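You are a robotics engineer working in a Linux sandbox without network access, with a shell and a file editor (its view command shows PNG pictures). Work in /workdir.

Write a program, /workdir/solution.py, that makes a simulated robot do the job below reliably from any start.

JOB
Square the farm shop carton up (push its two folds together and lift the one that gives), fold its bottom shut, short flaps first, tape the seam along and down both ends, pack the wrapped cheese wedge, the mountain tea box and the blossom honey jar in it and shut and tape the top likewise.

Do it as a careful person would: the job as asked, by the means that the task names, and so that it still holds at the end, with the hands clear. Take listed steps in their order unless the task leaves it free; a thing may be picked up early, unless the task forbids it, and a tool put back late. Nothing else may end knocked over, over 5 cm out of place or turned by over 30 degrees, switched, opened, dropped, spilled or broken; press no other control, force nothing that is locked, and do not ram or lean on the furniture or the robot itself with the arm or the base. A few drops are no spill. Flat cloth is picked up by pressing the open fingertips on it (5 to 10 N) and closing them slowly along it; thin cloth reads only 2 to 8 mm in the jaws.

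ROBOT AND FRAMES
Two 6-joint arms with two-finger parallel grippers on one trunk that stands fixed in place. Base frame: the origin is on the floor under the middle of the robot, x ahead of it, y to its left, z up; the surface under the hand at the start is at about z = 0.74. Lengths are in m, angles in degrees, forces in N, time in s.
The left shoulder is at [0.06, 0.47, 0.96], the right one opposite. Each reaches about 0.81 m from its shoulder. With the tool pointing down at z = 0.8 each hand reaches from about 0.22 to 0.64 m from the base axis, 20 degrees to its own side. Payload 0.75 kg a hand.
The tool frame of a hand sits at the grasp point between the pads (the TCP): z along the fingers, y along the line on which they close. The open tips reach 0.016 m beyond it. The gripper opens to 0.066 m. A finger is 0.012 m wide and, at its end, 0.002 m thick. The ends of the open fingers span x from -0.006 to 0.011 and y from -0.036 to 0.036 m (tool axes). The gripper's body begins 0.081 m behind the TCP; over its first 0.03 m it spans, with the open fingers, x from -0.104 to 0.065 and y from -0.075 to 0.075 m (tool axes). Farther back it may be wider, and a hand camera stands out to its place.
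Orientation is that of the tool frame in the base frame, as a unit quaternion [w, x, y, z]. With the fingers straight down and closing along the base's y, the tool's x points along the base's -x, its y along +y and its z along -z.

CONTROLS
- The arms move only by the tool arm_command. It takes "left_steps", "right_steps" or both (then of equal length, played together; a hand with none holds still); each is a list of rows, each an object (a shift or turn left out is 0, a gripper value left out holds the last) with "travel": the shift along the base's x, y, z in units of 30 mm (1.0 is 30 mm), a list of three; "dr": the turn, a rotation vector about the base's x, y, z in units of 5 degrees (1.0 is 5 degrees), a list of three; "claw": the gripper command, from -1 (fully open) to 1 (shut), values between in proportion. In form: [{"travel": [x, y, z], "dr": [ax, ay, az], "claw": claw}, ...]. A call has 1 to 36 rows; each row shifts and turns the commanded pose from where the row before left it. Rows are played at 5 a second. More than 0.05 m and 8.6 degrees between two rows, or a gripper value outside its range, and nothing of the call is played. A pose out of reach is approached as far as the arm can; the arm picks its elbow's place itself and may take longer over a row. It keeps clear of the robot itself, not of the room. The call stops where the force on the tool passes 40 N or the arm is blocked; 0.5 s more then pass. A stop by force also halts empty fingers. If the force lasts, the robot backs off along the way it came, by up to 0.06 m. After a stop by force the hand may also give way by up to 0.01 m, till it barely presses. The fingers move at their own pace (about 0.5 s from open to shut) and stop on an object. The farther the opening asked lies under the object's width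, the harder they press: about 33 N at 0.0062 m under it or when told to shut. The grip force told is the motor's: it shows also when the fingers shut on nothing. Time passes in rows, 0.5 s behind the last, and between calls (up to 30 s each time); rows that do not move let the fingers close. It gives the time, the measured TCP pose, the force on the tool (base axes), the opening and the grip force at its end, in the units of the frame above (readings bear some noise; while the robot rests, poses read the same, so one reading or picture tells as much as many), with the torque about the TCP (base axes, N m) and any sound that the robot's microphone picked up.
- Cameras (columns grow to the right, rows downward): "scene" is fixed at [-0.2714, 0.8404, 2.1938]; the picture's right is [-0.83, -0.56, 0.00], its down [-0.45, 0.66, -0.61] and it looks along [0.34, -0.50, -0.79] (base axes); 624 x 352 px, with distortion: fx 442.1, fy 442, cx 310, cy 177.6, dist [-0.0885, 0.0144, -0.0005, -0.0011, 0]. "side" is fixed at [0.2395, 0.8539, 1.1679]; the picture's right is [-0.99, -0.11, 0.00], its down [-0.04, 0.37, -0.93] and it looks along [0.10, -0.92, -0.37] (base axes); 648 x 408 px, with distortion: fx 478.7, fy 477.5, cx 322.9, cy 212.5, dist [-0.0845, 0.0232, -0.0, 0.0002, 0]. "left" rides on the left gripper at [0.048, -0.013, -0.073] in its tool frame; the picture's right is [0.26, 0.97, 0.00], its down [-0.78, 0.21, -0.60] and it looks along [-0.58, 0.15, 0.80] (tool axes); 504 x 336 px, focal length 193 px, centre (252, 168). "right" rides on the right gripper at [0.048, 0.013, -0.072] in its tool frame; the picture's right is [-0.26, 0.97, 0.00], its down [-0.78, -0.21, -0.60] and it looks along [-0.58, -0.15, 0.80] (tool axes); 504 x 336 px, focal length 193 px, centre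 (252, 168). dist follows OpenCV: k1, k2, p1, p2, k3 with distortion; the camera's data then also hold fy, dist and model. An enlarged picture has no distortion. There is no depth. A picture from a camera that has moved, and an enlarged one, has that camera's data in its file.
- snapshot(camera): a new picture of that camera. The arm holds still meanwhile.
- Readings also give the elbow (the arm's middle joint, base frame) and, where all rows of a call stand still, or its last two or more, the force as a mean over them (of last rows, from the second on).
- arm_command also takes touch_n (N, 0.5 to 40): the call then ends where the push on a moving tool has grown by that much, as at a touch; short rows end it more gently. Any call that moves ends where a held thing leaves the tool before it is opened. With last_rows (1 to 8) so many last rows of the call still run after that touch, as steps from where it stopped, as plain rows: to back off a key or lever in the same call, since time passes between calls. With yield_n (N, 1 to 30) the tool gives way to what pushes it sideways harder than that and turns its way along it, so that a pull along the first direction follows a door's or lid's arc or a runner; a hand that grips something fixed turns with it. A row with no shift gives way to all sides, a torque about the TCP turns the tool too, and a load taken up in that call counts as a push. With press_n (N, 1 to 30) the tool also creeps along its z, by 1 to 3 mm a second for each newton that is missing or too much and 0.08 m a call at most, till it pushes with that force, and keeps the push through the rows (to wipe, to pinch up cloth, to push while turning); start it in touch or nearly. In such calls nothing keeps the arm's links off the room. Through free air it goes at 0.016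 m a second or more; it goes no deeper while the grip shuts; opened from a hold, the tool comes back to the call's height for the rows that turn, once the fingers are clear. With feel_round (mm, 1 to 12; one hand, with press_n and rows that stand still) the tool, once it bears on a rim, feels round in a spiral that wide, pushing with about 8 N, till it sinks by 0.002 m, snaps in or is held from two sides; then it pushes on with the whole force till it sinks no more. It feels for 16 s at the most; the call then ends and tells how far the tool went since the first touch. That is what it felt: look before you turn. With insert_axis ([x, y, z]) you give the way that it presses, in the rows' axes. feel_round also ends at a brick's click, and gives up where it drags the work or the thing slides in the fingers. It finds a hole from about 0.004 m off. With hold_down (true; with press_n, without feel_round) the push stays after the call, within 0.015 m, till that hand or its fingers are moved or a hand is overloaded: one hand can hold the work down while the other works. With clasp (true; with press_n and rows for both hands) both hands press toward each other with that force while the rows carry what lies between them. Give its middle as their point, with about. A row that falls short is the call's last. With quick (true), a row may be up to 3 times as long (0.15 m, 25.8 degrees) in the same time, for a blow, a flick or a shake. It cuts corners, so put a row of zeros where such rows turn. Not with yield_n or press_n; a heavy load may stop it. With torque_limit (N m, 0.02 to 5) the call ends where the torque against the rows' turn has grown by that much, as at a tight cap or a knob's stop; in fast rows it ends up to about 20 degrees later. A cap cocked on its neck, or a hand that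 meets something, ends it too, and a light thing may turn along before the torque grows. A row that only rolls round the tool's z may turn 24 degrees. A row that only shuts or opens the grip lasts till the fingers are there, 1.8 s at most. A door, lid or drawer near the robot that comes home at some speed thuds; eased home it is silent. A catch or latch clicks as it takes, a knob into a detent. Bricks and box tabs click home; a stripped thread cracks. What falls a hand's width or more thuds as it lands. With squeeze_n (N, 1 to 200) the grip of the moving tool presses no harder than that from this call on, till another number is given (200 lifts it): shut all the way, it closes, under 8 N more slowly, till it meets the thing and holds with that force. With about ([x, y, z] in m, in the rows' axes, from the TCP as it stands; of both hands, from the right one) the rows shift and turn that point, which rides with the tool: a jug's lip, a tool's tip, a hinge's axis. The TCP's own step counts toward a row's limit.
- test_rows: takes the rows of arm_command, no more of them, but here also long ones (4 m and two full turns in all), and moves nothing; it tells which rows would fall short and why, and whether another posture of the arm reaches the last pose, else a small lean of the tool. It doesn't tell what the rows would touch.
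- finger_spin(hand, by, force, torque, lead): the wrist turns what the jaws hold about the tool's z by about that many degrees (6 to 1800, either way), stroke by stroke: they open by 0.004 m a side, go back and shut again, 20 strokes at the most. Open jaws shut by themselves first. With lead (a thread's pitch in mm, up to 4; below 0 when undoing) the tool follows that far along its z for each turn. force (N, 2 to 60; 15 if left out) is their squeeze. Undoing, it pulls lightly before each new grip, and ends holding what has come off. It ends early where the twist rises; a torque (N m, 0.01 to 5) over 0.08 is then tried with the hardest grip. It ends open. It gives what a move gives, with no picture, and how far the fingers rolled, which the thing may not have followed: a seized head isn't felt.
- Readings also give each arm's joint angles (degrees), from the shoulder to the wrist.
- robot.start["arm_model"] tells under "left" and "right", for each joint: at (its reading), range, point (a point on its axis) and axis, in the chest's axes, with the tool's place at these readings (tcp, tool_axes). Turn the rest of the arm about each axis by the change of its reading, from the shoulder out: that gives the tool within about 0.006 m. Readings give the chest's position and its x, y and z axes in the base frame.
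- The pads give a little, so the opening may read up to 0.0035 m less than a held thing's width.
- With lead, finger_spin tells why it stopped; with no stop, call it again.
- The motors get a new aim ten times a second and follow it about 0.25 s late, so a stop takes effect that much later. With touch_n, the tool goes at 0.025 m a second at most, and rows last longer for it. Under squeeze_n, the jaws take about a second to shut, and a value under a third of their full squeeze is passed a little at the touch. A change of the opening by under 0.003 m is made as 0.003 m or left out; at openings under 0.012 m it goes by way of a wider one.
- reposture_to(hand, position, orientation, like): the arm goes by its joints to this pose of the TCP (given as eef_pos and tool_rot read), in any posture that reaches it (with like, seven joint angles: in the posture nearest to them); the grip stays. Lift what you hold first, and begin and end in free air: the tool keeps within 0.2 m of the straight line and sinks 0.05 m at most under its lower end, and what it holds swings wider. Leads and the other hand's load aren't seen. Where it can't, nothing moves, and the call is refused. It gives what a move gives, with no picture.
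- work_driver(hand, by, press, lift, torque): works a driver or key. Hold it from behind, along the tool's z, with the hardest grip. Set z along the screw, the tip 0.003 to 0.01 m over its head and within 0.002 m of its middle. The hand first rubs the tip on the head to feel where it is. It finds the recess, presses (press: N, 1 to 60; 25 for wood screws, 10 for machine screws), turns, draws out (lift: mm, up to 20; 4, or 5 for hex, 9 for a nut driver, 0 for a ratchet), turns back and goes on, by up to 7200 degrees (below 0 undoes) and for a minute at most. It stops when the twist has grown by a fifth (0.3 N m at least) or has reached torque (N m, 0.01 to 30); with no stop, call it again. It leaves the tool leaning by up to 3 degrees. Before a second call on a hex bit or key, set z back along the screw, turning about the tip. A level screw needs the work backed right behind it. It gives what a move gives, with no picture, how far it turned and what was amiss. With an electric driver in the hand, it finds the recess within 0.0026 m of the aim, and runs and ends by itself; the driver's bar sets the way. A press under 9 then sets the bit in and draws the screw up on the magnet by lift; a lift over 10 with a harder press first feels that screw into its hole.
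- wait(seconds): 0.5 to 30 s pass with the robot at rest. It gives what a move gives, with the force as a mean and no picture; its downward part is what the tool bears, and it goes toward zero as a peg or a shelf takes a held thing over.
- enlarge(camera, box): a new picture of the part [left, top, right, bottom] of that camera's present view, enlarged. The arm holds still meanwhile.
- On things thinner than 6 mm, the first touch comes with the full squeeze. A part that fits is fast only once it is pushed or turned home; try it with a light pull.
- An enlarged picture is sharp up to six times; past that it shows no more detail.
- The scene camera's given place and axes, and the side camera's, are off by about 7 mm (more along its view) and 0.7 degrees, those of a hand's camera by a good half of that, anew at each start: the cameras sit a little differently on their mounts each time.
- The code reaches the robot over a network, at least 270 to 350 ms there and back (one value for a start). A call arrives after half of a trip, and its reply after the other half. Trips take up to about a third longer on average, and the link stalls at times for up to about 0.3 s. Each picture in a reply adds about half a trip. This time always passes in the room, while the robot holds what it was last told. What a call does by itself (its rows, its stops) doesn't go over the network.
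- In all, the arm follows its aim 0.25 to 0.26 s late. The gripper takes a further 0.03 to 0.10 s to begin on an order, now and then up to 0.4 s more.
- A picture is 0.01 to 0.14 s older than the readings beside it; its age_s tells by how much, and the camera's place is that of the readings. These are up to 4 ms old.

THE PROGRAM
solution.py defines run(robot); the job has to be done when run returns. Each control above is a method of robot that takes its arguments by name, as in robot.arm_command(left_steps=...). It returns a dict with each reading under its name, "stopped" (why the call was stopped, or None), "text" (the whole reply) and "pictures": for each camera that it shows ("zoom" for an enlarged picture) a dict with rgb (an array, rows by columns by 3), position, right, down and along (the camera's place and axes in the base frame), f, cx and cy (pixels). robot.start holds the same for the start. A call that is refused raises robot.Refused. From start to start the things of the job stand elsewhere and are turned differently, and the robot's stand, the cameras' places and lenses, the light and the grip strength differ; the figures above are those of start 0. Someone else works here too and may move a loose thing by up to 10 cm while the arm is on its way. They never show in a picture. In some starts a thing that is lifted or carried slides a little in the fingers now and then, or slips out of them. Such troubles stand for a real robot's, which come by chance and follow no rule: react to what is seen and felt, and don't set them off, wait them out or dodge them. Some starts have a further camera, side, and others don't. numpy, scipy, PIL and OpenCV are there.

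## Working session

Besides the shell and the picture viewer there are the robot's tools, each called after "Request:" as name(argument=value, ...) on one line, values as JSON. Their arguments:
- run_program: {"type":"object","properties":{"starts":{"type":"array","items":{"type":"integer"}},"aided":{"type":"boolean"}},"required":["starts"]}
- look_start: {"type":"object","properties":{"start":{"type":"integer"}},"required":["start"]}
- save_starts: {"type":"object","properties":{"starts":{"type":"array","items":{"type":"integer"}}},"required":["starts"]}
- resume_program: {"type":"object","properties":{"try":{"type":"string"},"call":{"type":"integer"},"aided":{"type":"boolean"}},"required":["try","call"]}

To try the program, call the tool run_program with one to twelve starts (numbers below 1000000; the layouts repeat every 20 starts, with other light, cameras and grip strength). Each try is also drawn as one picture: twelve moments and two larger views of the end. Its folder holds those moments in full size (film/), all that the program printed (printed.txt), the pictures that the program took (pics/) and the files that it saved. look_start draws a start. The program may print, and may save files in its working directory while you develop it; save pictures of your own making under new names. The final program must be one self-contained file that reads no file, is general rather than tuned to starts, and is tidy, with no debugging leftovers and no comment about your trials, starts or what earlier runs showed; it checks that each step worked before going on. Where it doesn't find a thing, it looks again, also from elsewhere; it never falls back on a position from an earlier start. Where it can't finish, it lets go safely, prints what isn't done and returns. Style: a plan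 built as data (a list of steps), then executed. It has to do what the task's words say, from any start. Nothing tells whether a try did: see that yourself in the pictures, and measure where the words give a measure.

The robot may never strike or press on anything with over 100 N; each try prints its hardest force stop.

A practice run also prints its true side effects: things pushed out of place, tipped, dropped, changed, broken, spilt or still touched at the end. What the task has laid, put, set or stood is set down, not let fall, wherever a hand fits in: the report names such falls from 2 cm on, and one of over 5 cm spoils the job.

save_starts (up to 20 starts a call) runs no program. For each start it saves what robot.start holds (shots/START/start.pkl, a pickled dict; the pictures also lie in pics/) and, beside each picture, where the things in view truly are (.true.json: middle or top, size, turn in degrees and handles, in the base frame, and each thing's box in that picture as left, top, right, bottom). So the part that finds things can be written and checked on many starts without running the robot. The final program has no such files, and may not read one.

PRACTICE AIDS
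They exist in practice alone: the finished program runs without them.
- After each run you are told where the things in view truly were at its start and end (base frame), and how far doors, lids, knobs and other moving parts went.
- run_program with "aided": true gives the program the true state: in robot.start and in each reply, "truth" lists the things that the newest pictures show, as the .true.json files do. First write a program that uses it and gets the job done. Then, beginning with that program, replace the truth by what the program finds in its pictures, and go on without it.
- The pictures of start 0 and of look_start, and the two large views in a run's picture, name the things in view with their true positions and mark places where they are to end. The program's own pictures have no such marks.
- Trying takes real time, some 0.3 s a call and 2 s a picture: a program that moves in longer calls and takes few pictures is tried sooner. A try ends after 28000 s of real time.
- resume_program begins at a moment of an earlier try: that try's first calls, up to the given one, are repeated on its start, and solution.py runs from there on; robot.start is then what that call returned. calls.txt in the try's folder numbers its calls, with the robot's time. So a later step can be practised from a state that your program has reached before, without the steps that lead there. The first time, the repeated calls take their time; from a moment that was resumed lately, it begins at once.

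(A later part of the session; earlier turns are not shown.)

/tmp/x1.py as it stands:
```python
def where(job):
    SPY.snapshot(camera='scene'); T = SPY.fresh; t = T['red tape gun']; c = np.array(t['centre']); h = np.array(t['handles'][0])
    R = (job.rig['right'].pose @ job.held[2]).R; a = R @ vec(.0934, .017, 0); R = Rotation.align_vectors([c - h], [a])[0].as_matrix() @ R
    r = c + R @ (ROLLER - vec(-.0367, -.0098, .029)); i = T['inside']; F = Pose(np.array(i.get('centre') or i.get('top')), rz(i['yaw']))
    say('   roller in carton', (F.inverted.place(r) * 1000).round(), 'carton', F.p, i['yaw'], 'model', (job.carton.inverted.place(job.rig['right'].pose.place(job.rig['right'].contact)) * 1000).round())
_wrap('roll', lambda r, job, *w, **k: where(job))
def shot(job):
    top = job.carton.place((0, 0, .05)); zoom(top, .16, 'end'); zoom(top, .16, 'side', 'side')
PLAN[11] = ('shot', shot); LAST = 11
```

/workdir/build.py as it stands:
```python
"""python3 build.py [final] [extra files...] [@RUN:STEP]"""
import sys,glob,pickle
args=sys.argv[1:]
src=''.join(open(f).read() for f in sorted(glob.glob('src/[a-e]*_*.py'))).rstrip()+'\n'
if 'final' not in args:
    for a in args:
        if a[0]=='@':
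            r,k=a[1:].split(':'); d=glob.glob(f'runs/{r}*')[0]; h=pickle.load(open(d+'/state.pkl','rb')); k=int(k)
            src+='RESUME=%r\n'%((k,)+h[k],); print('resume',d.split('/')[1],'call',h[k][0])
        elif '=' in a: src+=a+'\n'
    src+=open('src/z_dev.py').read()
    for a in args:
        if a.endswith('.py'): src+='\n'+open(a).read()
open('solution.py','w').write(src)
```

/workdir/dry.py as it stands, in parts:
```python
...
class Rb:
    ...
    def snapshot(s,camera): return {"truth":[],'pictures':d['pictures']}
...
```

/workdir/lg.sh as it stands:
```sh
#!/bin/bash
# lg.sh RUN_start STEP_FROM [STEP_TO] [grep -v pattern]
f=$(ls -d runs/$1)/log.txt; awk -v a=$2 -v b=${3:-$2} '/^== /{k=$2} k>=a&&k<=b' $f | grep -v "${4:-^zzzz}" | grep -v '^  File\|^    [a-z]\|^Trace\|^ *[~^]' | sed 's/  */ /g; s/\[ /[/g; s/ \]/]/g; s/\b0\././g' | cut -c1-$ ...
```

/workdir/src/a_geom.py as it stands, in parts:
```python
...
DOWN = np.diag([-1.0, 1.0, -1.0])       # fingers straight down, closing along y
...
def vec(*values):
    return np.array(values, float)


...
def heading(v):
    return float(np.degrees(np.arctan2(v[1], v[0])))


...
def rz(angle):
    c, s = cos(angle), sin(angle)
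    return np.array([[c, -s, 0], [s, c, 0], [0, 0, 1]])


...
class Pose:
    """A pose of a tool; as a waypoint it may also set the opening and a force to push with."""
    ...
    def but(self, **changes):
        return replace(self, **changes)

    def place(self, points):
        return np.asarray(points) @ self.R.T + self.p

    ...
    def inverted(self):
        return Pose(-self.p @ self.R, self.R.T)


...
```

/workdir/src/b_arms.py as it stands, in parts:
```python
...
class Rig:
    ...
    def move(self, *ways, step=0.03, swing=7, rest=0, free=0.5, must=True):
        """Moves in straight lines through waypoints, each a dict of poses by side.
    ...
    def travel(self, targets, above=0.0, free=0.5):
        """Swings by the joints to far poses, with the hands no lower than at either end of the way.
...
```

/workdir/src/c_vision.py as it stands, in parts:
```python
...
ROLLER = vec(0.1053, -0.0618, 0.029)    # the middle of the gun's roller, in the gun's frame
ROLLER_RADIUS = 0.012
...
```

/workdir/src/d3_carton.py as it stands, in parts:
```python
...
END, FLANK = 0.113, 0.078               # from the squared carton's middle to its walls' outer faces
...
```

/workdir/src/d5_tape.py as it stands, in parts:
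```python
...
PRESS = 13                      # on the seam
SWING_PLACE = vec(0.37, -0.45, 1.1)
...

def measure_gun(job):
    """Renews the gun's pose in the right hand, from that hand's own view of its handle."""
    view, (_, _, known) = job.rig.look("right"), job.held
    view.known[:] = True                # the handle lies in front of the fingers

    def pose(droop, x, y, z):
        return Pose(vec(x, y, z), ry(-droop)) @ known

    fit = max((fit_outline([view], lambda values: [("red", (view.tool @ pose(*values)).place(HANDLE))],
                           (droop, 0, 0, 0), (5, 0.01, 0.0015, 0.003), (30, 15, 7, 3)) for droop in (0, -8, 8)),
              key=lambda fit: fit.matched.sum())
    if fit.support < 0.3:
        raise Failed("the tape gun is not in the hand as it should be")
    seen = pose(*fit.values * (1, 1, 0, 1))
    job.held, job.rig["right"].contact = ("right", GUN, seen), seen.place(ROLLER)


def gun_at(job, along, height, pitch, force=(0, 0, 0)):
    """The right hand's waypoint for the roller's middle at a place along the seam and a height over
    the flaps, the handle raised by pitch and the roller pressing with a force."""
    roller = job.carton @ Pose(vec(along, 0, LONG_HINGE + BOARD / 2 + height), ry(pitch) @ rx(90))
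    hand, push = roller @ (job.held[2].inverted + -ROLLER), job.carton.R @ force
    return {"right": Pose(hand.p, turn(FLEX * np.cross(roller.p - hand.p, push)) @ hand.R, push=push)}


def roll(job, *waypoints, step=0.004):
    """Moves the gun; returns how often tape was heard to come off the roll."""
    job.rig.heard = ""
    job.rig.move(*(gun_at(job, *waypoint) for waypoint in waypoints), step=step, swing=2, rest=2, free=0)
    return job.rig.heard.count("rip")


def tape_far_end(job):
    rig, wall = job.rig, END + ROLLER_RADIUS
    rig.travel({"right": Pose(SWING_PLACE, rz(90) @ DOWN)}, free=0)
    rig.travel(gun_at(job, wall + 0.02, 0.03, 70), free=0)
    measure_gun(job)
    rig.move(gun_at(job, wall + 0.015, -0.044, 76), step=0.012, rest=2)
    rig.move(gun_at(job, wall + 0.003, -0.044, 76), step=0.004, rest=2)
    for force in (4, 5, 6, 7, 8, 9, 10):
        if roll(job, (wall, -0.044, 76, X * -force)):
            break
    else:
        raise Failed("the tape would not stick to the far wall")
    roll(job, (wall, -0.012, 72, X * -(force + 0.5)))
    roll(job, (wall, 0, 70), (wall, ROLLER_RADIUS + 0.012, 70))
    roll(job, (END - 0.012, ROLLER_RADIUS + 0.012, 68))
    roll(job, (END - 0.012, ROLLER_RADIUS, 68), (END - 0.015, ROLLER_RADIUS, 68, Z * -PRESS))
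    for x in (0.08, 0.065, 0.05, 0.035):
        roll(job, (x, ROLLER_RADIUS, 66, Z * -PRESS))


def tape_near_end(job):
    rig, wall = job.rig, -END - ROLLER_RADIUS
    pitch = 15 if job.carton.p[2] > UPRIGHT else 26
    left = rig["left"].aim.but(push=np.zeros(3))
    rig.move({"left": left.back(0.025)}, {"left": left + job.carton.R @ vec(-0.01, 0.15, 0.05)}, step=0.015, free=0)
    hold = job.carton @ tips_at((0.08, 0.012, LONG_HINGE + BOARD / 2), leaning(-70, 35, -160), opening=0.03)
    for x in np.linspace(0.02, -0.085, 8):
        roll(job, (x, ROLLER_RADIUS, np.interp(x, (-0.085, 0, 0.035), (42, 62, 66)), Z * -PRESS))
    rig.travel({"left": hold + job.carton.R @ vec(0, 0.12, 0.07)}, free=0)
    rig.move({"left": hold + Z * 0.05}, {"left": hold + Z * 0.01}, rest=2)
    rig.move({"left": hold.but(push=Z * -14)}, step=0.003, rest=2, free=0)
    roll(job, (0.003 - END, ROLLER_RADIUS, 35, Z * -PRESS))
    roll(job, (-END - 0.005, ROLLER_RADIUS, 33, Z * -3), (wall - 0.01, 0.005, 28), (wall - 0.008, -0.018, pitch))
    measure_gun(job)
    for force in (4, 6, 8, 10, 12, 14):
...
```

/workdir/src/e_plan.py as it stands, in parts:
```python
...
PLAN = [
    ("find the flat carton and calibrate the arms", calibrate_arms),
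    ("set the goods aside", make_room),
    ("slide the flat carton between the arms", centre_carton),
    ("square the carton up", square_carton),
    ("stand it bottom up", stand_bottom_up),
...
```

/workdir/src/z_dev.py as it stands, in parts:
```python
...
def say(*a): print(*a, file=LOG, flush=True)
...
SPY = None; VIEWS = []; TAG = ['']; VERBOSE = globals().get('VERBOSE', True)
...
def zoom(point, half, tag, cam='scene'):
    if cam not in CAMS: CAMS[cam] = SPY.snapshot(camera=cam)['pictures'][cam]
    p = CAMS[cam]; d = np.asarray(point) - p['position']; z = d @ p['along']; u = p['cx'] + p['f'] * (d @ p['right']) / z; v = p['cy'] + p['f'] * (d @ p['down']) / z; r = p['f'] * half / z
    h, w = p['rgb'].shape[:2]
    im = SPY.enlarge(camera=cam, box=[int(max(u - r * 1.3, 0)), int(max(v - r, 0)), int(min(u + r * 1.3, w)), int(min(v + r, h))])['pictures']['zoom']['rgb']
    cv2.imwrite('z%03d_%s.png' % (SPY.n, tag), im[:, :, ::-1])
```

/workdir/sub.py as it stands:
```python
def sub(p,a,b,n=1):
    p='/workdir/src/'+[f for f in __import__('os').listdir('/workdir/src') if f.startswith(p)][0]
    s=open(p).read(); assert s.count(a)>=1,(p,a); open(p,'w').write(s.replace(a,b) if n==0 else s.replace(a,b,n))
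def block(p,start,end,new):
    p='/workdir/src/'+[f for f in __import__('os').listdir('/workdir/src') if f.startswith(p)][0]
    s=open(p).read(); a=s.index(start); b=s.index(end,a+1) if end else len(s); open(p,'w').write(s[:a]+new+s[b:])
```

View /workdir/runs/058_start10/film.png

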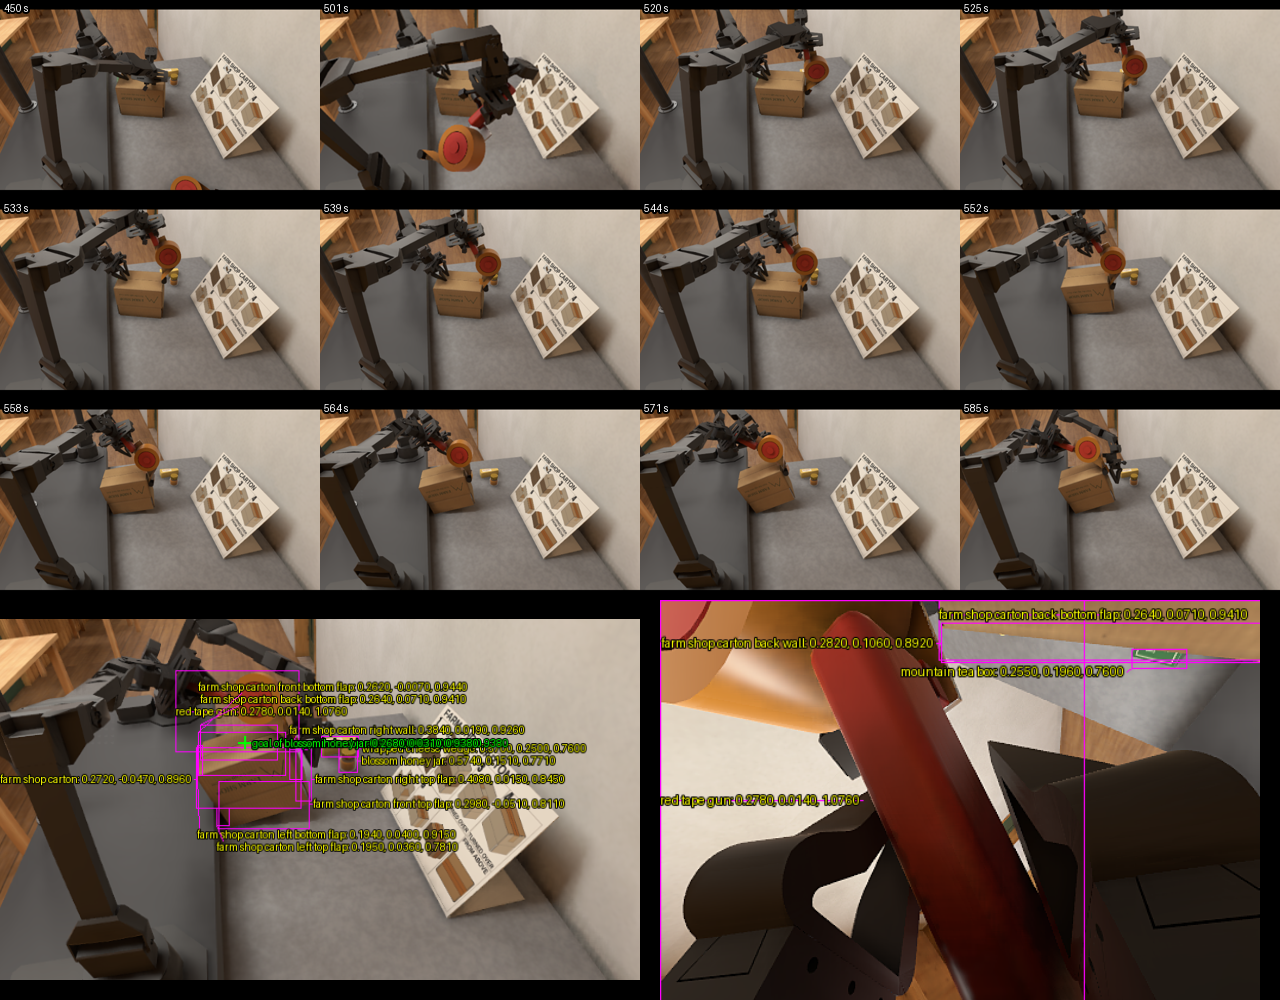

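```bash
cd /workdir
cat > /tmp/ed.py <<'EOF'
from sub import *
block('d5','''    roll(job, (wall, -0.012, 72''','''def tape_near_end''','''    for z in (-0.025, -0.012, -0.004, 0.004, 0.012):
        roll(job, (wall, z, 72, X * -(force + 0.5)))
    roll(job, (wall, 0.02, 70, X * -force))
    roll(job, (END - 0.028, 0.018, 68))
    roll(job, (END - 0.028, ROLLER_RADIUS, 68, Z * -PRESS))
    for x in (0.075, 0.065, 0.055, 0.045, 0.035):
        roll(job, (x, ROLLER_RADIUS, 66, Z * -PRESS))


''')
sub('d5','''    measure_gun(job)
    rig.move(gun_at(job, wall + 0.015''','''    measure_gun(job)
    rig.move({"left": rig["left"].aim.but(push=Z * -14)}, step=0.003, rest=2, free=0)
    rig.move(gun_at(job, wall + 0.015''')
sub('d5','np.linspace(0.02, -0.085, 8)','np.linspace(0.025, -0.085, 12)')
EOF
python3 /tmp/ed.py; sed -i "s/'carton', F.p, i\['yaw'\], 'model'.*/'carton', F.p, i['yaw'])/" /tmp/x1.py
python3 build.py /tmp/x1.py @055_start10:9
```

```text
resume 055_start10 call 166
```

Request:
resume_program(try="055_start10", call=166, aided=true)

```text
start 10: the program ran to its end; ended at 531 s after 21 calls; force stops 0; side effects: parcel back bottom is still touched; parcel front bottom is still touched; parcel gun is still touched; picture: runs/059_start10/film.png
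truly, at the start (base frame, m): farm shop carton middle [0.375, -0.125, 0.742], turned -90.0 degrees; wrapped cheese wedge middle [0.377, 0.276, 0.76], turned -153.0 degrees; farm shop carton inside top [0.33, -0.125, 0.818], turned -90.0 degrees; mountain tea box middle [0.527, 0.107, 0.76], turned -171.0 degrees; blossom honey jar middle [0.384, 0.109, 0.771], turned -175.0 degrees; farm shop carton left bottom flap middle [0.29, -0.09, 0.748], turned to 0.0 degrees (shut 90.0, open 0.0); farm shop carton left wall middle [0.375, -0.09, 0.748], turned to 2.0 degrees (shut 90.0, open 0.0); farm shop carton front bottom flap middle [0.286, -0.125, 0.742], turned to 0.0 degrees (shut 90.0, open 0.0); farm shop carton left top flap middle [0.46, -0.09, 0.748], turned to 0.0 degrees (shut 90.0, open 0.0); farm shop carton front top flap middle [0.464, -0.125, 0.742], turned to 0.0 degrees (shut 90.0, open 0.0); farm shop carton back bottom flap middle [0.286, -0.275, 0.751], turned to 0.0 degrees (shut 90.0, open 0.0); farm shop carton back wall middle [0.375, -0.275, 0.751], turned to 178.0 degrees (shut 90.0, open 0.0); farm shop carton right bottom flap middle [0.29, -0.31, 0.744], turned to -0.0 degrees (shut 90.0, open 0.0); farm shop carton right wall middle [0.375, -0.31, 0.744], turned to 2.0 degrees (shut 90.0, open 0.0); farm shop carton back top flap middle [0.464, -0.275, 0.751], turned to 0.0 degrees (shut 90.0, open 0.0); farm shop carton right top flap middle [0.46, -0.31, 0.744], turned to -0.0 degrees (shut 90.0, open 0.0)
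truly, at the end (base frame, m): farm shop carton middle [0.327, -0.092, 0.866], turned -20.0 degrees; wrapped cheese wedge middle [0.57, 0.25, 0.76], turned 0.0 degrees; farm shop carton inside top [0.352, -0.02, 0.911], turned -20.0 degrees; mountain tea box middle [0.255, 0.196, 0.76], turned -90.0 degrees; blossom honey jar middle [0.574, 0.151, 0.771], turned -178.0 degrees; farm shop carton left bottom flap middle [0.28, 0.007, 0.911], turned to 93.7 degrees (shut 90.0, open 0.0); farm shop carton back bottom flap middle [0.359, 0.019, 0.917], turned to 90.4 degrees (shut 90.0, open 0.0); farm shop carton left wall middle [0.244, 0.019, 0.866], turned to 92.4 degrees (shut 90.0, open 0.0); farm shop carton front bottom flap middle [0.34, -0.056, 0.917], turned to 90.5 degrees (shut 90.0, open 0.0); red tape gun middle [0.49, -0.069, 1.025], turned -27.0 degrees; farm shop carton back wall middle [0.372, 0.054, 0.866], turned to 87.6 degrees (shut 90.0, open 0.0); farm shop carton right bottom flap middle [0.418, -0.045, 0.909], turned to 96.3 degrees (shut 90.0, open 0.0); farm shop carton left top flap middle [0.244, 0.019, 0.781], turned to -0.0 degrees (shut 90.0, open 0.0); farm shop carton back top flap middle [0.373, 0.056, 0.778], turned to -2.4 degrees (shut 90.0, open 0.0); farm shop carton front top flap middle [0.328, -0.09, 0.778], turned to 3.9 degrees (shut 90.0, open 0.0); farm shop carton right wall middle [0.455, -0.056, 0.866], turned to 92.4 degrees (shut 90.0, open 0.0)
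truly, parts that move: farm shop carton left bottom flap turns from 90 (shut) to 0 (open) degrees: 0 at the start, 0 to 93.7 on the way, 93.7 at the end; farm shop carton left wall turns from 90 (shut) to 0 (open) degrees: 2 at the start, 2 to 92.4 on the way, 92.4 at the end; farm shop carton front bottom flap turns from 90 (shut) to 0 (open) degrees: 0 at the start, 0 to 90.5 on the way, 90.5 at the end; farm shop carton left top flap turns from 90 (shut) to 0 (open) degrees: 0 at the start, 0 to 0 on the way, -0 at the end; farm shop carton front top flap turns from 90 (shut) to 0 (open) degrees: 0 at the start, 0 to 4 on the way, 3.9 at the end; farm shop carton back bottom flap turns from 90 (shut) to 0 (open) degrees: 0 at the start, 0 to 90.4 on the way, 90.4 at the end; farm shop carton back wall turns from 90 (shut) to 0 (open) degrees: 178 at the start, 87.6 to 178 on the way, 87.6 at the end; farm shop carton right bottom flap turns from 90 (shut) to 0 (open) degrees: -0 at the start, -0 to 96.3 on the way, 96.3 at the end
FAILED 9 tape the bottom's far end Failed('the tape would not stick to the far wall')
calls 187
```

```bash
cd /workdir; W=150 ./lg.sh 059_start10 9 11 TEXT | sed 's/ q \[.*//'; ls runs/059_start10
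```

```text
== 9 tape the bottom's far end (call 166)
 c168 r [.374 -.448 1.105] e [4. 2.1 5.2] [.7 -.6 .6] F [-2 -1 -6] M [.4 .1 .] w .0193
 c169 r [.473 -.034 1.141] e [1.8 .9 -2.3] [.3 .9 .4] F [-9 -9 -9] M [. .3 .] w .0193
 GUN c170 roller(tool) [.158 .035 .12] droop 42 err mm [4. 10. -.] [3. 12. -.]
 c171 l [.294 .014 .931] e [9.1 2.8 1.3] [.4 -.7 1.2] F [3 2 15] w .0394
 c172 r [.49 -.043 1.074] e [4.8 -2.9 -1.2] [.2 .4 .] F [1 1 1] M [-.1 .2 .1] w .0193
 c173 r [.478 -.036 1.064] e [4. .6 -11.2] [-.6 .8 .3] F [11 10 -2] M [-. .3 .1] w .0193
 c174 r [.473 -.036 1.073] e [1.8 -.2 -2.] [-1. -1. 1.3] F [-4 -5 -8] M [. -.7 -.] w .0196
 roll [[.125, -.044, 76.0, -4.0, -.0, -.0]] 
 roller in carton [123. -10. -40.] carton [.36 -.016 .911] -19.0
 c176 r [.474 -.038 1.075] e [3.2 -2.6 -.4] [-1. -1.5 1.2] F [-4 -7 -8] M [-. -.9 -.1] w .0196
 roll [[.125, -.044, 76.0, -5.0, -.0, -.0]] 
 roller in carton [121. -10. -38.] carton [.36 -.016 .911] -19.0
 c178 r [.475 -.04 1.077] e [3.7 -4.1 1.7] [-.9 -2.1 1.9] F [-4 -10 -8] M [-.2 -1.1 -.1] w .0196
 roll [[.125, -.044, 76.0, -6.0, -.0, -.0]] 
 roller in carton [123. -8. -36.] carton [.358 -.017 .912] -19.0
 c180 r [.474 -.038 1.078] e [2.7 -2.7 3.1] [-1.2 -2.6 2.5] F [-4 -8 -8] M [-.1 -1.3 -.] w .0203
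 roll [[.125, -.044, 76.0, -7.0, -.0, -.0]] 
 roller in carton [124. -7. -36.] carton [.357 -.018 .912] -19.0
 c182 r [.473 -.038 1.079] e [2.2 -2.6 3.9] [-1. -3.2 2.4] F [0 -5 -5] M [-.2 -1.3 -.] w .0208
 roll [[.125, -.044, 76.0, -8.0, -.0, -.0]] 
 roller in carton [121. -7. -34.] carton [.357 -.018 .912] -19.0
 c184 r [.472 -.037 1.077] e [.8 -1.2 2.2] [-1.1 -2.9 2.9] F [-5 -9 -8] M [-.2 -1.4 -.] w .0215
 roll [[.125, -.044, 76.0, -9.0, -.0, -.0]] 
 roller in carton [121. -2. -35.] carton [.353 -.02 .911] -20.0
 c186 r [.47 -.035 1.078] e [-.9 1. 2.5] [-1.3 -3.1 3.7] F [-4 -8 -8] M [-.1 -1.5 .] w .0225
 roll [[.125, -.044, 76.0, -10.0, -.0, -.0]] 
 roller in carton [124. -2. -36.] carton [.353 -.02 .911] -20.0
<run_path>.Failed: the tape would not stick to the far wall

calls.txt
film
film.png
log.txt
pics
printed.txt
solution.py
state.pkl
views.pkl
```

```bash
cd /workdir
cat > /tmp/ed.py <<'EOF'
from sub import *
sub('d5','''    for force in (4, 5, 6, 7, 8, 9, 10):
        if roll(job, (wall, -0.044, 76, X * -force)):''','''    roll(job, (wall, -0.044, 76, X * -4))
    for force in (4, 5, 6, 7, 8, 9, 10):
        if roll(job, (wall, -0.027, 74, X * -force)):''')
sub('d5','(-0.025, -0.012, -0.004, 0.004, 0.012)','(-0.012, -0.004, 0.004, 0.012)')
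EOF
python3 /tmp/ed.py
python3 build.py /tmp/x1.py @055_start10:9
```

```text
resume 055_start10 call 166
```

Request:
resume_program(try="055_start10", call=166, aided=true)

```text
start 10: the program ran to its end; ended at 534 s after 23 calls; force stops 0; side effects: parcel back bottom is still touched; parcel front bottom is still touched; parcel gun is still touched; picture: runs/060_start10/film.png
truly, at the start (base frame, m): farm shop carton middle [0.375, -0.125, 0.742], turned -90.0 degrees; wrapped cheese wedge middle [0.377, 0.276, 0.76], turned -153.0 degrees; farm shop carton inside top [0.33, -0.125, 0.818], turned -90.0 degrees; mountain tea box middle [0.527, 0.107, 0.76], turned -171.0 degrees; blossom honey jar middle [0.384, 0.109, 0.771], turned -175.0 degrees; farm shop carton left bottom flap middle [0.29, -0.09, 0.748], turned to 0.0 degrees (shut 90.0, open 0.0); farm shop carton left wall middle [0.375, -0.09, 0.748], turned to 2.0 degrees (shut 90.0, open 0.0); farm shop carton front bottom flap middle [0.286, -0.125, 0.742], turned to 0.0 degrees (shut 90.0, open 0.0); farm shop carton left top flap middle [0.46, -0.09, 0.748], turned to 0.0 degrees (shut 90.0, open 0.0); farm shop carton front top flap middle [0.464, -0.125, 0.742], turned to 0.0 degrees (shut 90.0, open 0.0); farm shop carton back bottom flap middle [0.286, -0.275, 0.751], turned to 0.0 degrees (shut 90.0, open 0.0); farm shop carton back wall middle [0.375, -0.275, 0.751], turned to 178.0 degrees (shut 90.0, open 0.0); farm shop carton right bottom flap middle [0.29, -0.31, 0.744], turned to -0.0 degrees (shut 90.0, open 0.0); farm shop carton right wall middle [0.375, -0.31, 0.744], turned to 2.0 degrees (shut 90.0, open 0.0); farm shop carton back top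 flap middle [0.464, -0.275, 0.751], turned to 0.0 degrees (shut 90.0, open 0.0); farm shop carton right top flap middle [0.46, -0.31, 0.744], turned to -0.0 degrees (shut 90.0, open 0.0)
truly, at the end (base frame, m): farm shop carton middle [0.329, -0.092, 0.869], turned -20.0 degrees; wrapped cheese wedge middle [0.57, 0.25, 0.76], turned 0.0 degrees; farm shop carton inside top [0.354, -0.02, 0.913], turned -20.0 degrees; mountain tea box middle [0.255, 0.196, 0.76], turned -90.0 degrees; blossom honey jar middle [0.574, 0.151, 0.771], turned -178.0 degrees; farm shop carton left bottom flap middle [0.282, 0.008, 0.911], turned to 93.7 degrees (shut 90.0, open 0.0); farm shop carton back bottom flap middle [0.361, 0.019, 0.919], turned to 90.4 degrees (shut 90.0, open 0.0); farm shop carton left wall middle [0.247, 0.019, 0.866], turned to 92.4 degrees (shut 90.0, open 0.0); farm shop carton front bottom flap middle [0.341, -0.056, 0.919], turned to 90.5 degrees (shut 90.0, open 0.0); red tape gun middle [0.486, -0.067, 1.044], turned -25.0 degrees; farm shop carton back wall middle [0.375, 0.055, 0.869], turned to 87.6 degrees (shut 90.0, open 0.0); farm shop carton right bottom flap middle [0.42, -0.045, 0.913], turned to 96.3 degrees (shut 90.0, open 0.0); farm shop carton left top flap middle [0.248, 0.018, 0.781], turned to -0.0 degrees (shut 90.0, open 0.0); farm shop carton back top flap middle [0.377, 0.056, 0.78], turned to -3.5 degrees (shut 90.0, open 0.0); farm shop carton front top flap middle [0.332, -0.09, 0.78], turned to 4.4 degrees (shut 90.0, open 0.0); farm shop carton right wall middle [0.457, -0.056, 0.871], turned to 92.4 degrees (shut 90.0, open 0.0)
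truly, parts that move: farm shop carton left bottom flap turns from 90 (shut) to 0 (open) degrees: 0 at the start, 0 to 93.7 on the way, 93.7 at the end; farm shop carton left wall turns from 90 (shut) to 0 (open) degrees: 2 at the start, 2 to 92.4 on the way, 92.4 at the end; farm shop carton front bottom flap turns from 90 (shut) to 0 (open) degrees: 0 at the start, 0 to 90.5 on the way, 90.5 at the end; farm shop carton left top flap turns from 90 (shut) to 0 (open) degrees: 0 at the start, 0 to 0 on the way, -0 at the end; farm shop carton front top flap turns from 90 (shut) to 0 (open) degrees: 0 at the start, 0 to 4.4 on the way, 4.4 at the end; farm shop carton back bottom flap turns from 90 (shut) to 0 (open) degrees: 0 at the start, 0 to 90.4 on the way, 90.4 at the end; farm shop carton back wall turns from 90 (shut) to 0 (open) degrees: 178 at the start, 87.6 to 178 on the way, 87.6 at the end; farm shop carton right bottom flap turns from 90 (shut) to 0 (open) degrees: -0 at the start, -0 to 96.3 on the way, 96.3 at the end
FAILED 9 tape the bottom's far end Failed('the tape would not stick to the far wall')
calls 189
```

```bash
cd /workdir; cat > tl.sh <<'EOF'
#!/bin/bash
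# compact taping log
W=200 ./lg.sh $1 $2 ${3:-$2} "TEXT None" | sed 's/ q \[.*//; s/ r \[[^]]*\] e / r e/; s/\] \[[^]]*\] F \[[^]]*\]/]/; s/, -\?\.0\b//g; s/roller in carton/at/' | awk '/^ roll|^ at/{printf "%s",$0; next}{printf "\n%s",$0}' | cut -c1-190
EOF
chmod +x tl.sh; ./tl.sh 060_start10 9 11; ls runs/060_start10
```

```text
== 9 tape the bottom's far end (call 166)
 c168 r e[4. 2.1 5.2] M [.4 .1 .] w .0193
 c169 r e[1.8 .9 -2.3] M [. .3 .] w .0193
 GUN c170 roller(tool) [.158 .035 .12] droop 42 err mm [4. 10. -.] [3. 12. -.]
 c171 l [.294 .014 .932] e [9.3 2.3 1.9] w .0394
 c172 r e[5.3 -2.8 -1.5] M [-.1 .2 .1] w .0193
 c173 r e[4. .6 -11.2] M [-. .3 .1] w .0193
 c174 r e[3.1 -1.4 -2.3] M [-.2 -.5 .] w .0196 roll [[.125, -.044, 76.0, -4.0]]  at [123. -9. -39.] carton [.36 -.016 .911] -19.0
 c176 r e[3.6 .5 -5.2] M [.2 -.5 -.] w .0196 roll [[.125, -.027, 74.0, -4.0]]  at [121. -7. -25.] carton [.36 -.016 .911] -19.0
 c178 r e[2.6 . -2.5] M [. -1. -.] w .0196 roll [[.125, -.027, 74.0, -5.0]]  at [122. -7. -23.] carton [.359 -.017 .912] -19.0
 c180 r e[4.4 -2.3 -.5] M [.1 -1. .] w .0198 roll [[.125, -.027, 74.0, -6.0]]  at [123. -7. -22.] carton [.358 -.017 .912] -19.0
 c182 r e[3.6 -2.8 2.] M [-.1 -1.3 -.] w .0199 roll [[.125, -.027, 74.0, -7.0]]  at [124. -4. -21.] carton [.356 -.018 .913] -19.0
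 c184 r e[3.1 -2.5 2.9] M [-.2 -1.4 -.1] w .0207 roll [[.125, -.027, 74.0, -8.0]]  at [123. -5. -20.] carton [.356 -.019 .913] -19.0
 c186 r e[1.1 -1.1 2.6] M [-.1 -1.4 -.] w .0221 roll [[.125, -.027, 74.0, -9.0]]  at [124. -4. -20.] carton [.355 -.019 .913] -19.0
 c188 r e[-.7 .5 3.6] M [-.3 -1.4 .] w .0228 roll [[.125, -.027, 74.0, -10.0]]  at [123. . -19.] carton [.354 -.02 .913] -20.0
<run_path>.Failed: the tape would not stick to the far wall
calls.txt
film
film.png
log.txt
pics
printed.txt
solution.py
state.pkl
views.pkl
```

View /workdir/runs/060_start10/film.png

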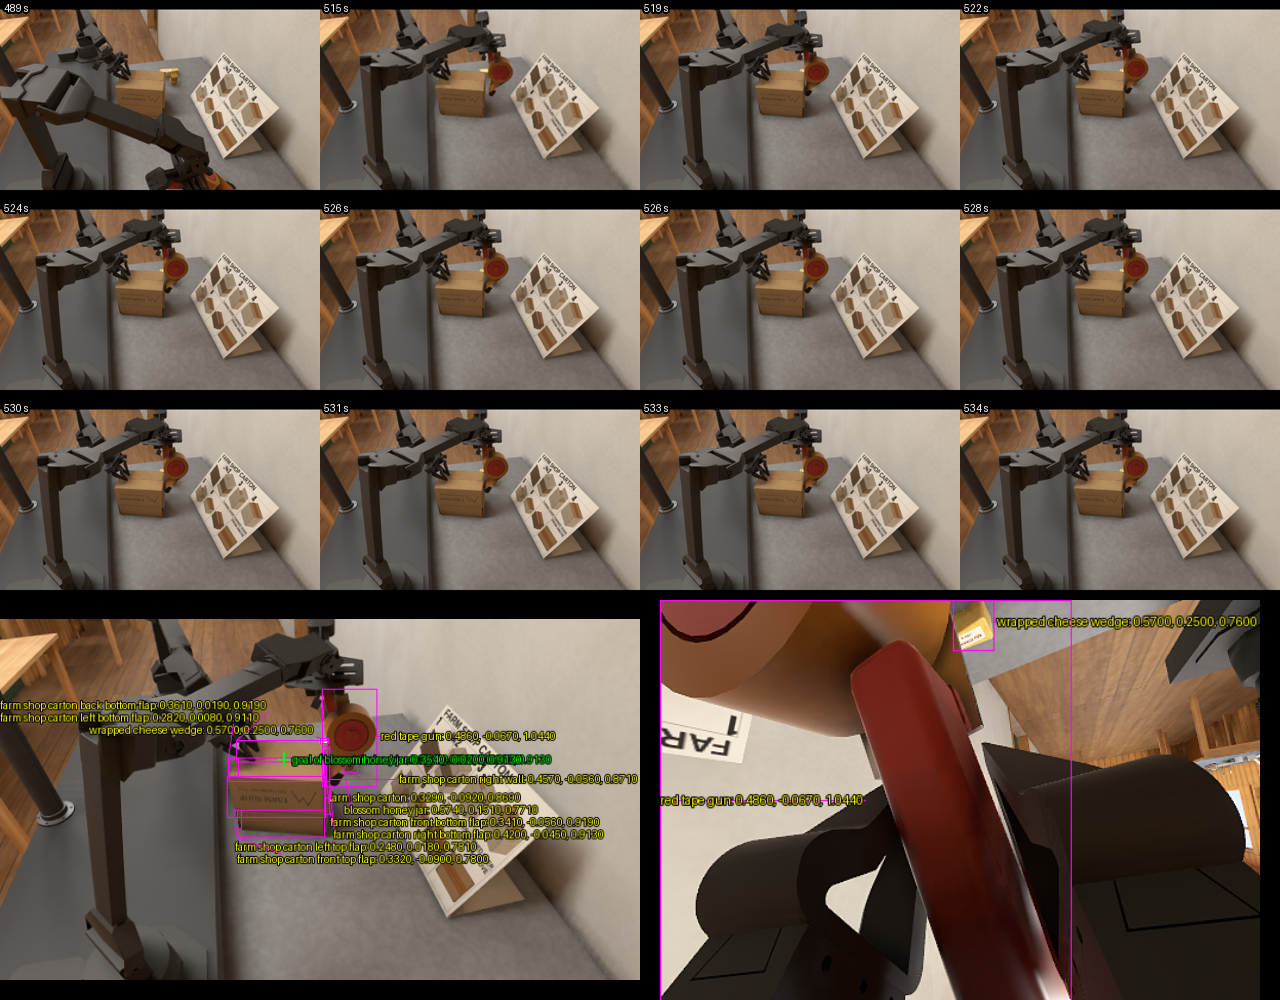

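```bash
cd /workdir; ls runs/041_start10 runs/040_start10 runs/039_start10; cat runs/041_start10/log.txt | cut -c1-220 | head -60; ls x
```

```text
runs/039_start10:
calls.txt
film
film.png
log.txt
pics
printed.txt
solution.py
state.pkl
v00_a_scene.png
v01_b_scene.png
v02_edge_scene.png
v03_wall_scene.png
v04_cut_scene.png
v05_end_left.png

runs/040_start10:
calls.txt
film
film.png
log.txt
pics
printed.txt
solution.py
state.pkl
v00_end_left.png

runs/041_start10:
calls.txt
film
film.png
log.txt
pics
printed.txt
solution.py
state.pkl
v00_wall_scene.png
v01_up_scene.png
v02_mid_scene.png
 c188 l [ 0.297 -0.037  0.933] e [ 6.1 -1.2 14.2] [-1.1 -1.5 -0.2] F [  2. -10.  17.] w 0.0396 q [-75  36  65  30  71  97]
 c189 r [ 0.493 -0.029  1.081] e [ 1.8 -2.8  6.4] [ 0.2 -0.4 -0.2] F [-14. -11. -10.] w 0.0217 q [ 38  32  51  26  66 -65]
   gun c190 roller [ 0.5   -0.051  0.884] grip [-0.052 -0.016 -0.022] rel [  2. -47.   0.] M [0.15, -0.1, -0.15] w 0.0217 []
 c191 r [ 0.488 -0.025  1.078] e [-2.9  0.4  2.9] [-0.  -0.4  1.2] F [-4. -4. -5.] w 0.0217 q [ 38  32  50  28  68 -67]
  d 0 [-5.58, -6.31, -6.51] [2.06, -7.12, 16.77]
   gun c192 roller [ 0.494 -0.046  0.881] grip [-0.051 -0.015 -0.021] rel [  2. -47.  -0.] M [-0.02, -0.41, -0.09] w 0.0217 []
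 c193 r [ 0.488 -0.026  1.078] e [-2.7 -0.2  2.5] [-0.2 -1.2  2. ] F [-11.  -9.  -9.] w 0.0221 q [ 37  35  45  29  73 -66]
  d 4 [-10.58, -9.57, -9.9] [2.17, -8.13, 17.09]
   gun c194 roller [ 0.495 -0.046  0.88 ] grip [-0.052 -0.014 -0.021] rel [  3. -47.  -4.] M [0.15, -0.86, -0.09] w 0.0221 []
   HEARD : rip
 c195 r [ 0.49  -0.027  1.079] e [-0.8 -2.1  3.5] [-0.1 -2.   2.1] F [-11. -11. -10.] w 0.0228 q [ 37  38  40  30  77 -63]
  d 8 [-11.43, -10.6, -11.27] [1.83, -6.62, 16.38]
   gun c196 roller [ 0.496 -0.048  0.88 ] grip [-0.053 -0.014 -0.021] rel [  4. -47.  -6.] M [0.15, -1.0, -0.09] w 0.0228 []
   gun c197 roller [ 0.496 -0.048  0.88 ] grip [-0.053 -0.014 -0.021] rel [  4. -47.  -6.] M [0.15, -1.0, -0.09] w 0.0228 []
# wall c198 [0.371, -0.122, 0.866] -1.0 90 bbf=90 btf=-1 fbf=90 ftf=4 lbf=91 rbf=93 rw=92
 c199 r [ 0.493 -0.029  1.09 ] e [ 2.5 -3.4  2.7] [-0.2 -3.   2.4] F [ 5. -1. -3.] w 0.0229 q [ 36  41  31  30  82 -60]
   gun c200 roller [ 0.495 -0.05   0.892] grip [-0.053 -0.013 -0.021] rel [  4. -47.  -6.] M [-0.22, -0.86, 0.18] w 0.0229 []
   HEARD : rip
 c201 r [ 0.493 -0.028  1.101] e [ 2.3 -2.9  4. ] [-0.1 -2.6  2.6] F [ -9. -10. -11.] w 0.0229 q [ 36  44  23  30  87 -57]
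   gun c202 roller [ 0.495 -0.054  0.903] grip [-0.053 -0.012 -0.022] rel [  2. -46.  -8.] M [0.44, -1.02, -0.03] w 0.0229 []
 c203 r [ 0.495 -0.03   1.113] e [ 4.4 -4.7  6.3] [ 0.1 -3.8  2.2] F [ 0. -2. -4.] w 0.0232 q [ 36  48  13  30  91 -54]
   gun c204 roller [ 0.492 -0.071  0.888] grip [-0.083 -0.011 -0.016] rel [ -1. -41.  -4.] M [0.34, -1.14, 0.1] w 0.0232 []
   HEARD : rip
 c205 r [ 0.479 -0.025  1.14 ] e [-1.9  5.4 -8. ] [-0.7  1.4  0.2] F [18. 15.  4.] w 0.0217 q [ 38  30  45  29  70 -59]
   gun c206 roller [ 0.482 -0.033  0.941] grip [-0.053 -0.015 -0.022] rel [ -1. -46.  -3.] M [-0.07, 0.37, 0.13] w 0.0217 []
# up c207 [0.364, -0.125, 0.866] -4.0 90 bbf=90 fbf=90 ftf=3 lbf=91 rbf=93 rw=92
   HEARD : rip, rip, rip
 c209 r [ 0.351 -0.024  1.118] e [ 2.8  1.4 -4.8] [-1.7 -0.6  1.3] F [8. 7. 5.] w 0.0223 q [ 54   6  84  12  47 -55]
   gun c210 roller [ 0.414 -0.054  0.93 ] grip [-0.054 -0.014 -0.021] rel [ -2. -44.  -8.] M [-0.13, -0.05, 0.08] w 0.0223 []
# mid c211 [0.364, -0.125, 0.866] -4.0 90 bbf=90 fbf=90 ftf=2 lbf=91 rbf=93 rw=92
e1.py
e10.py
e11.py
e12.py
e13.py
e14.py
e15.py
e16.py
e17.py
e18.py
e19.py
e2.py
e20.py
e21.py
e22.py
e23.py
e24.py
e25.py
e26.py
e27.py
e28.py
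e29.py
e3.py
e30.py
e31.py
e32.py
e33.py
e34.py
e35.py
e4.py
e5.py
e6.py
e7.py
e8.py
e9.py
kin.py
lib.py
mot.py
s1.py
```

```bash
cd /workdir; cat > /tmp/x1.py <<'EOF'
VERBOSE = False
def where(job):
    SPY.snapshot(camera='scene'); T = SPY.fresh; t = T['red tape gun']; c = np.array(t['centre']); h = np.array(t['handles'][0])
    R = (job.rig['right'].pose @ job.held[2]).R; a = R @ vec(.0934, .017, 0); R = Rotation.align_vectors([c - h], [a])[0].as_matrix() @ R
    r = c + R @ (ROLLER - vec(-.0367, -.0098, .029)); i = T['inside']; F = Pose(np.array(i.get('centre') or i.get('top')), rz(i['yaw'])); G = F.R.T @ R
    return 'at %s psi %.0f axis %s' % ((F.inverted.place(r) * 1000 - (0, 0, 7)).round(), heading([G[0, 0], -G[2, 0]]), G[[0, 2], 2].round(2))
def go(job, y, *ways, log=True, step=.004):
    C = job.carton; job.carton = C + C.R @ Y * y; job.rig.heard = ''
    job.rig.move(*(gun_at(job, *w) for w in ways), step=step, swing=2, rest=2, free=0); job.carton = C; M = np.round(SPY.last['right_moment'], 1); h = job.rig.heard
    if log or h: say('c%d' % SPY.n, 'y', y, np.round(np.hstack(ways[-1]), 3).tolist(), 'M', M, where(job), h)
    return 'rip' in h
def probe(job):
    rig, wall = job.rig, END + ROLLER_RADIUS
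    rig.travel({"right": Pose(SWING_PLACE, rz(90) @ DOWN)}, free=0)
    rig.travel(gun_at(job, wall + 0.02, 0.03, 70), free=0)
    measure_gun(job)
    rig.move(gun_at(job, wall + 0.015, -0.044, 76), step=0.012, rest=2)
    go(job, .008, (wall + 0.003, -0.044, 76))
    for f in (2, 3, 4, 5, 6):
        if go(job, .008, (wall, -0.044, 76, X * -f)): break
    for z in (-.035, -.025, -.015, -.005): go(job, .008, (wall, z, 74, X * -f))
    go(job, .008, (wall, 0, 70), (wall, .024, 70), (.075, .024, 68))
    def press(x, y, f):
        go(job, y, (x + .004, .02, 66), log=False, step=.012)
        return go(job, y, (x + .004, .012, 66), (x + .004, .012, 66, Z * -f), (x, .012, 66, Z * -f))
    for y in (-.012, -.008, -.004, 0, .004, .008):
        if press(.075, y, 10): break
    for y in (.026, .022, .018, .014, .010, .006):
        if press(.05, y, 10): break
    for f in (2, 3, 4, 5, 6, 8, 10):
        if press(.028, .007, f): break
    zoom(job.carton.place((0, 0, .05)), .14, 'end')
PLAN[9] = ('probe', probe); LAST = 9
EOF
python3 build.py /tmp/x1.py @055_start10:9
```

```text
resume 055_start10 call 166
```

Request:
resume_program(try="055_start10", call=166, aided=true)

```text
start 10: the program ran to its end; ended at 577 s after 53 calls; force stops 0; side effects: parcel back bottom is still touched; parcel front bottom is still touched; parcel gun is still touched; picture: runs/061_start10/film.png
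truly, at the start (base frame, m): farm shop carton middle [0.375, -0.125, 0.742], turned -90.0 degrees; wrapped cheese wedge middle [0.377, 0.276, 0.76], turned -153.0 degrees; farm shop carton inside top [0.33, -0.125, 0.818], turned -90.0 degrees; mountain tea box middle [0.527, 0.107, 0.76], turned -171.0 degrees; blossom honey jar middle [0.384, 0.109, 0.771], turned -175.0 degrees; farm shop carton left bottom flap middle [0.29, -0.09, 0.748], turned to 0.0 degrees (shut 90.0, open 0.0); farm shop carton left wall middle [0.375, -0.09, 0.748], turned to 2.0 degrees (shut 90.0, open 0.0); farm shop carton front bottom flap middle [0.286, -0.125, 0.742], turned to 0.0 degrees (shut 90.0, open 0.0); farm shop carton left top flap middle [0.46, -0.09, 0.748], turned to 0.0 degrees (shut 90.0, open 0.0); farm shop carton front top flap middle [0.464, -0.125, 0.742], turned to 0.0 degrees (shut 90.0, open 0.0); farm shop carton back bottom flap middle [0.286, -0.275, 0.751], turned to 0.0 degrees (shut 90.0, open 0.0); farm shop carton back wall middle [0.375, -0.275, 0.751], turned to 178.0 degrees (shut 90.0, open 0.0); farm shop carton right bottom flap middle [0.29, -0.31, 0.744], turned to -0.0 degrees (shut 90.0, open 0.0); farm shop carton right wall middle [0.375, -0.31, 0.744], turned to 2.0 degrees (shut 90.0, open 0.0); farm shop carton back top flap middle [0.464, -0.275, 0.751], turned to 0.0 degrees (shut 90.0, open 0.0); farm shop carton right top flap middle [0.46, -0.31, 0.744], turned to -0.0 degrees (shut 90.0, open 0.0)
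truly, at the end (base frame, m): farm shop carton middle [0.329, -0.091, 0.866], turned -19.0 degrees; wrapped cheese wedge middle [0.57, 0.25, 0.76], turned 0.0 degrees; farm shop carton inside top [0.354, -0.018, 0.911], turned -19.0 degrees; mountain tea box middle [0.255, 0.196, 0.76], turned -90.0 degrees; blossom honey jar middle [0.574, 0.151, 0.771], turned -178.0 degrees; farm shop carton left bottom flap middle [0.282, 0.008, 0.911], turned to 93.7 degrees (shut 90.0, open 0.0); farm shop carton left wall middle [0.246, 0.019, 0.866], turned to 92.3 degrees (shut 90.0, open 0.0); farm shop carton back bottom flap middle [0.361, 0.02, 0.917], turned to 90.4 degrees (shut 90.0, open 0.0); farm shop carton front bottom flap middle [0.342, -0.055, 0.917], turned to 90.5 degrees (shut 90.0, open 0.0); red tape gun middle [0.381, -0.023, 1.081], turned -21.0 degrees; farm shop carton back wall middle [0.374, 0.056, 0.866], turned to 87.7 degrees (shut 90.0, open 0.0); farm shop carton right bottom flap middle [0.421, -0.043, 0.909], turned to 96.3 degrees (shut 90.0, open 0.0); farm shop carton left top flap middle [0.246, 0.019, 0.782], turned to -0.0 degrees (shut 90.0, open 0.0); farm shop carton back top flap middle [0.374, 0.057, 0.778], turned to -1.0 degrees (shut 90.0, open 0.0); farm shop carton front top flap middle [0.33, -0.089, 0.778], turned to 2.8 degrees (shut 90.0, open 0.0); farm shop carton right wall middle [0.457, -0.054, 0.866], turned to 92.3 degrees (shut 90.0, open 0.0)
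truly, parts that move: farm shop carton left bottom flap turns from 90 (shut) to 0 (open) degrees: 0 at the start, 0 to 93.7 on the way, 93.7 at the end; farm shop carton left wall turns from 90 (shut) to 0 (open) degrees: 2 at the start, 2 to 92.4 on the way, 92.3 at the end; farm shop carton front bottom flap turns from 90 (shut) to 0 (open) degrees: 0 at the start, 0 to 90.5 on the way, 90.5 at the end; farm shop carton left top flap turns from 90 (shut) to 0 (open) degrees: 0 at the start, 0 to 0 on the way, -0 at the end; farm shop carton front top flap turns from 90 (shut) to 0 (open) degrees: 0 at the start, 0 to 2.9 on the way, 2.8 at the end; farm shop carton back bottom flap turns from 90 (shut) to 0 (open) degrees: 0 at the start, 0 to 90.4 on the way, 90.4 at the end; farm shop carton back wall turns from 90 (shut) to 0 (open) degrees: 178 at the start, 87.6 to 178 on the way, 87.7 at the end; farm shop carton right bottom flap turns from 90 (shut) to 0 (open) degrees: -0 at the start, -0 to 96.3 on the way, 96.3 at the end
calls 219
```

```bash
cd /workdir; ./lg.sh 061_start10 9 9 TEXT | sed 's/, -\?\.0\b//g'; ls runs/061_start10
```

```text
== 9 probe (call 166)
 GUN c170 roller(tool) [.158 .035 .12] droop 42 err mm [4. 10. -.] [3. 12. -.]
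c172 y .008 [.128, -.044, 76.0] M [.2 .1 .] at [125. -3. -46.] psi 77 axis [.01 .] 
c174 y .008 [.125, -.044, 76.0, -2.0] M [.1 -.6 -.1] at [121. -1. -44.] psi 78 axis [.02 .] 
c176 y .008 [.125, -.044, 76.0, -3.0] M [.1 -.6 -.1] at [123. . -45.] psi 78 axis [.02 -.] 
c178 y .008 [.125, -.044, 76.0, -4.0] M [.2 -.6 -.] at [122. 4. -46.] psi 78 axis [.03 -.01] 
c180 y .008 [.125, -.044, 76.0, -5.0] M [-. -.8 -.] at [122. 4. -46.] psi 78 axis [.03 -.01] 
c182 y .008 [.125, -.044, 76.0, -6.0] M [-. -1. -.1] at [120. 2. -46.] psi 80 axis [.02 -.] : rip
c184 y .008 [.125, -.035, 74.0, -6.0] M [-.2 -.4 .2] at [123. 2. -46.] psi 78 axis [.03 .01] 
c186 y .008 [.125, -.025, 74.0, -6.0] M [.2 -.8 .] at [122. 2. -37.] psi 78 axis [.03 .01] 
c188 y .008 [.125, -.015, 74.0, -6.0] M [.2 -.8 .] at [123. 3. -22.] psi 77 axis [.03 .01] 
c190 y .008 [.125, -.005, 74.0, -6.0] M [.2 -.8 .] at [123. 4. -13.] psi 77 axis [.04 .] 
c192 y .008 [.075, .024, 68.0] M [-.1 .4 -.] at [89. 7. 17.] psi 67 axis [.01 .] 
c195 y -.012 [.075, .012, 66.0, -10.0] M [-.2 -.2 .] at [90. -12. 11.] psi 65 axis [.03 -.01] 
c198 y -.008 [.075, .012, 66.0, -10.0] M [-.1 -.3 .1] at [84. -6. 11.] psi 65 axis [.04 -.01] 
c201 y -.004 [.075, .012, 66.0, -10.0] M [.1 -.4 .1] at [86. -6. 11.] psi 65 axis [.03 .] 
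c204 y 0 [.075, .012, 66.0, -10.0] M [.3 -.5 .2] at [87. -1. 11.] psi 65 axis [.03 .] : snap, rip
c207 y .026 [.05, .012, 66.0, -10.0] M [.1 -.5 .1] at [59. 25. 12.] psi 66 axis [.03 -.] 
c210 y .022 [.05, .012, 66.0, -10.0] M [-.1 -.3 .1] at [63. 21. 12.] psi 65 axis [.03 -.01] : rip
c213 y .007 [.028, .012, 66.0, -2.0] M [. -. .] at [42. 4. 11.] psi 65 axis [.01 .01] 
c216 y .007 [.028, .012, 66.0, -3.0] M [.2 -.2 .1] at [40. 4. 12.] psi 65 axis [.01 -.] : rip
calls.txt
film
film.png
log.txt
pics
printed.txt
solution.py
state.pkl
views.pkl
z219_end.png
```

View /workdir/runs/061_start10/z219_end.png

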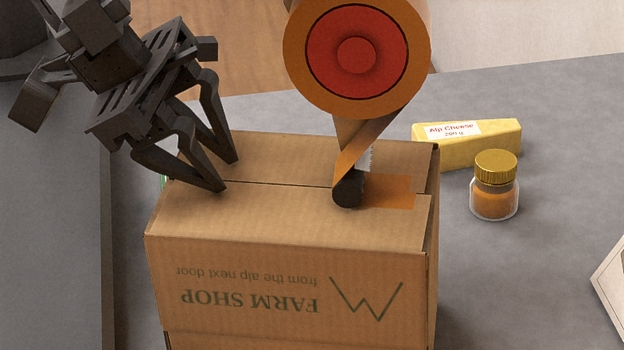

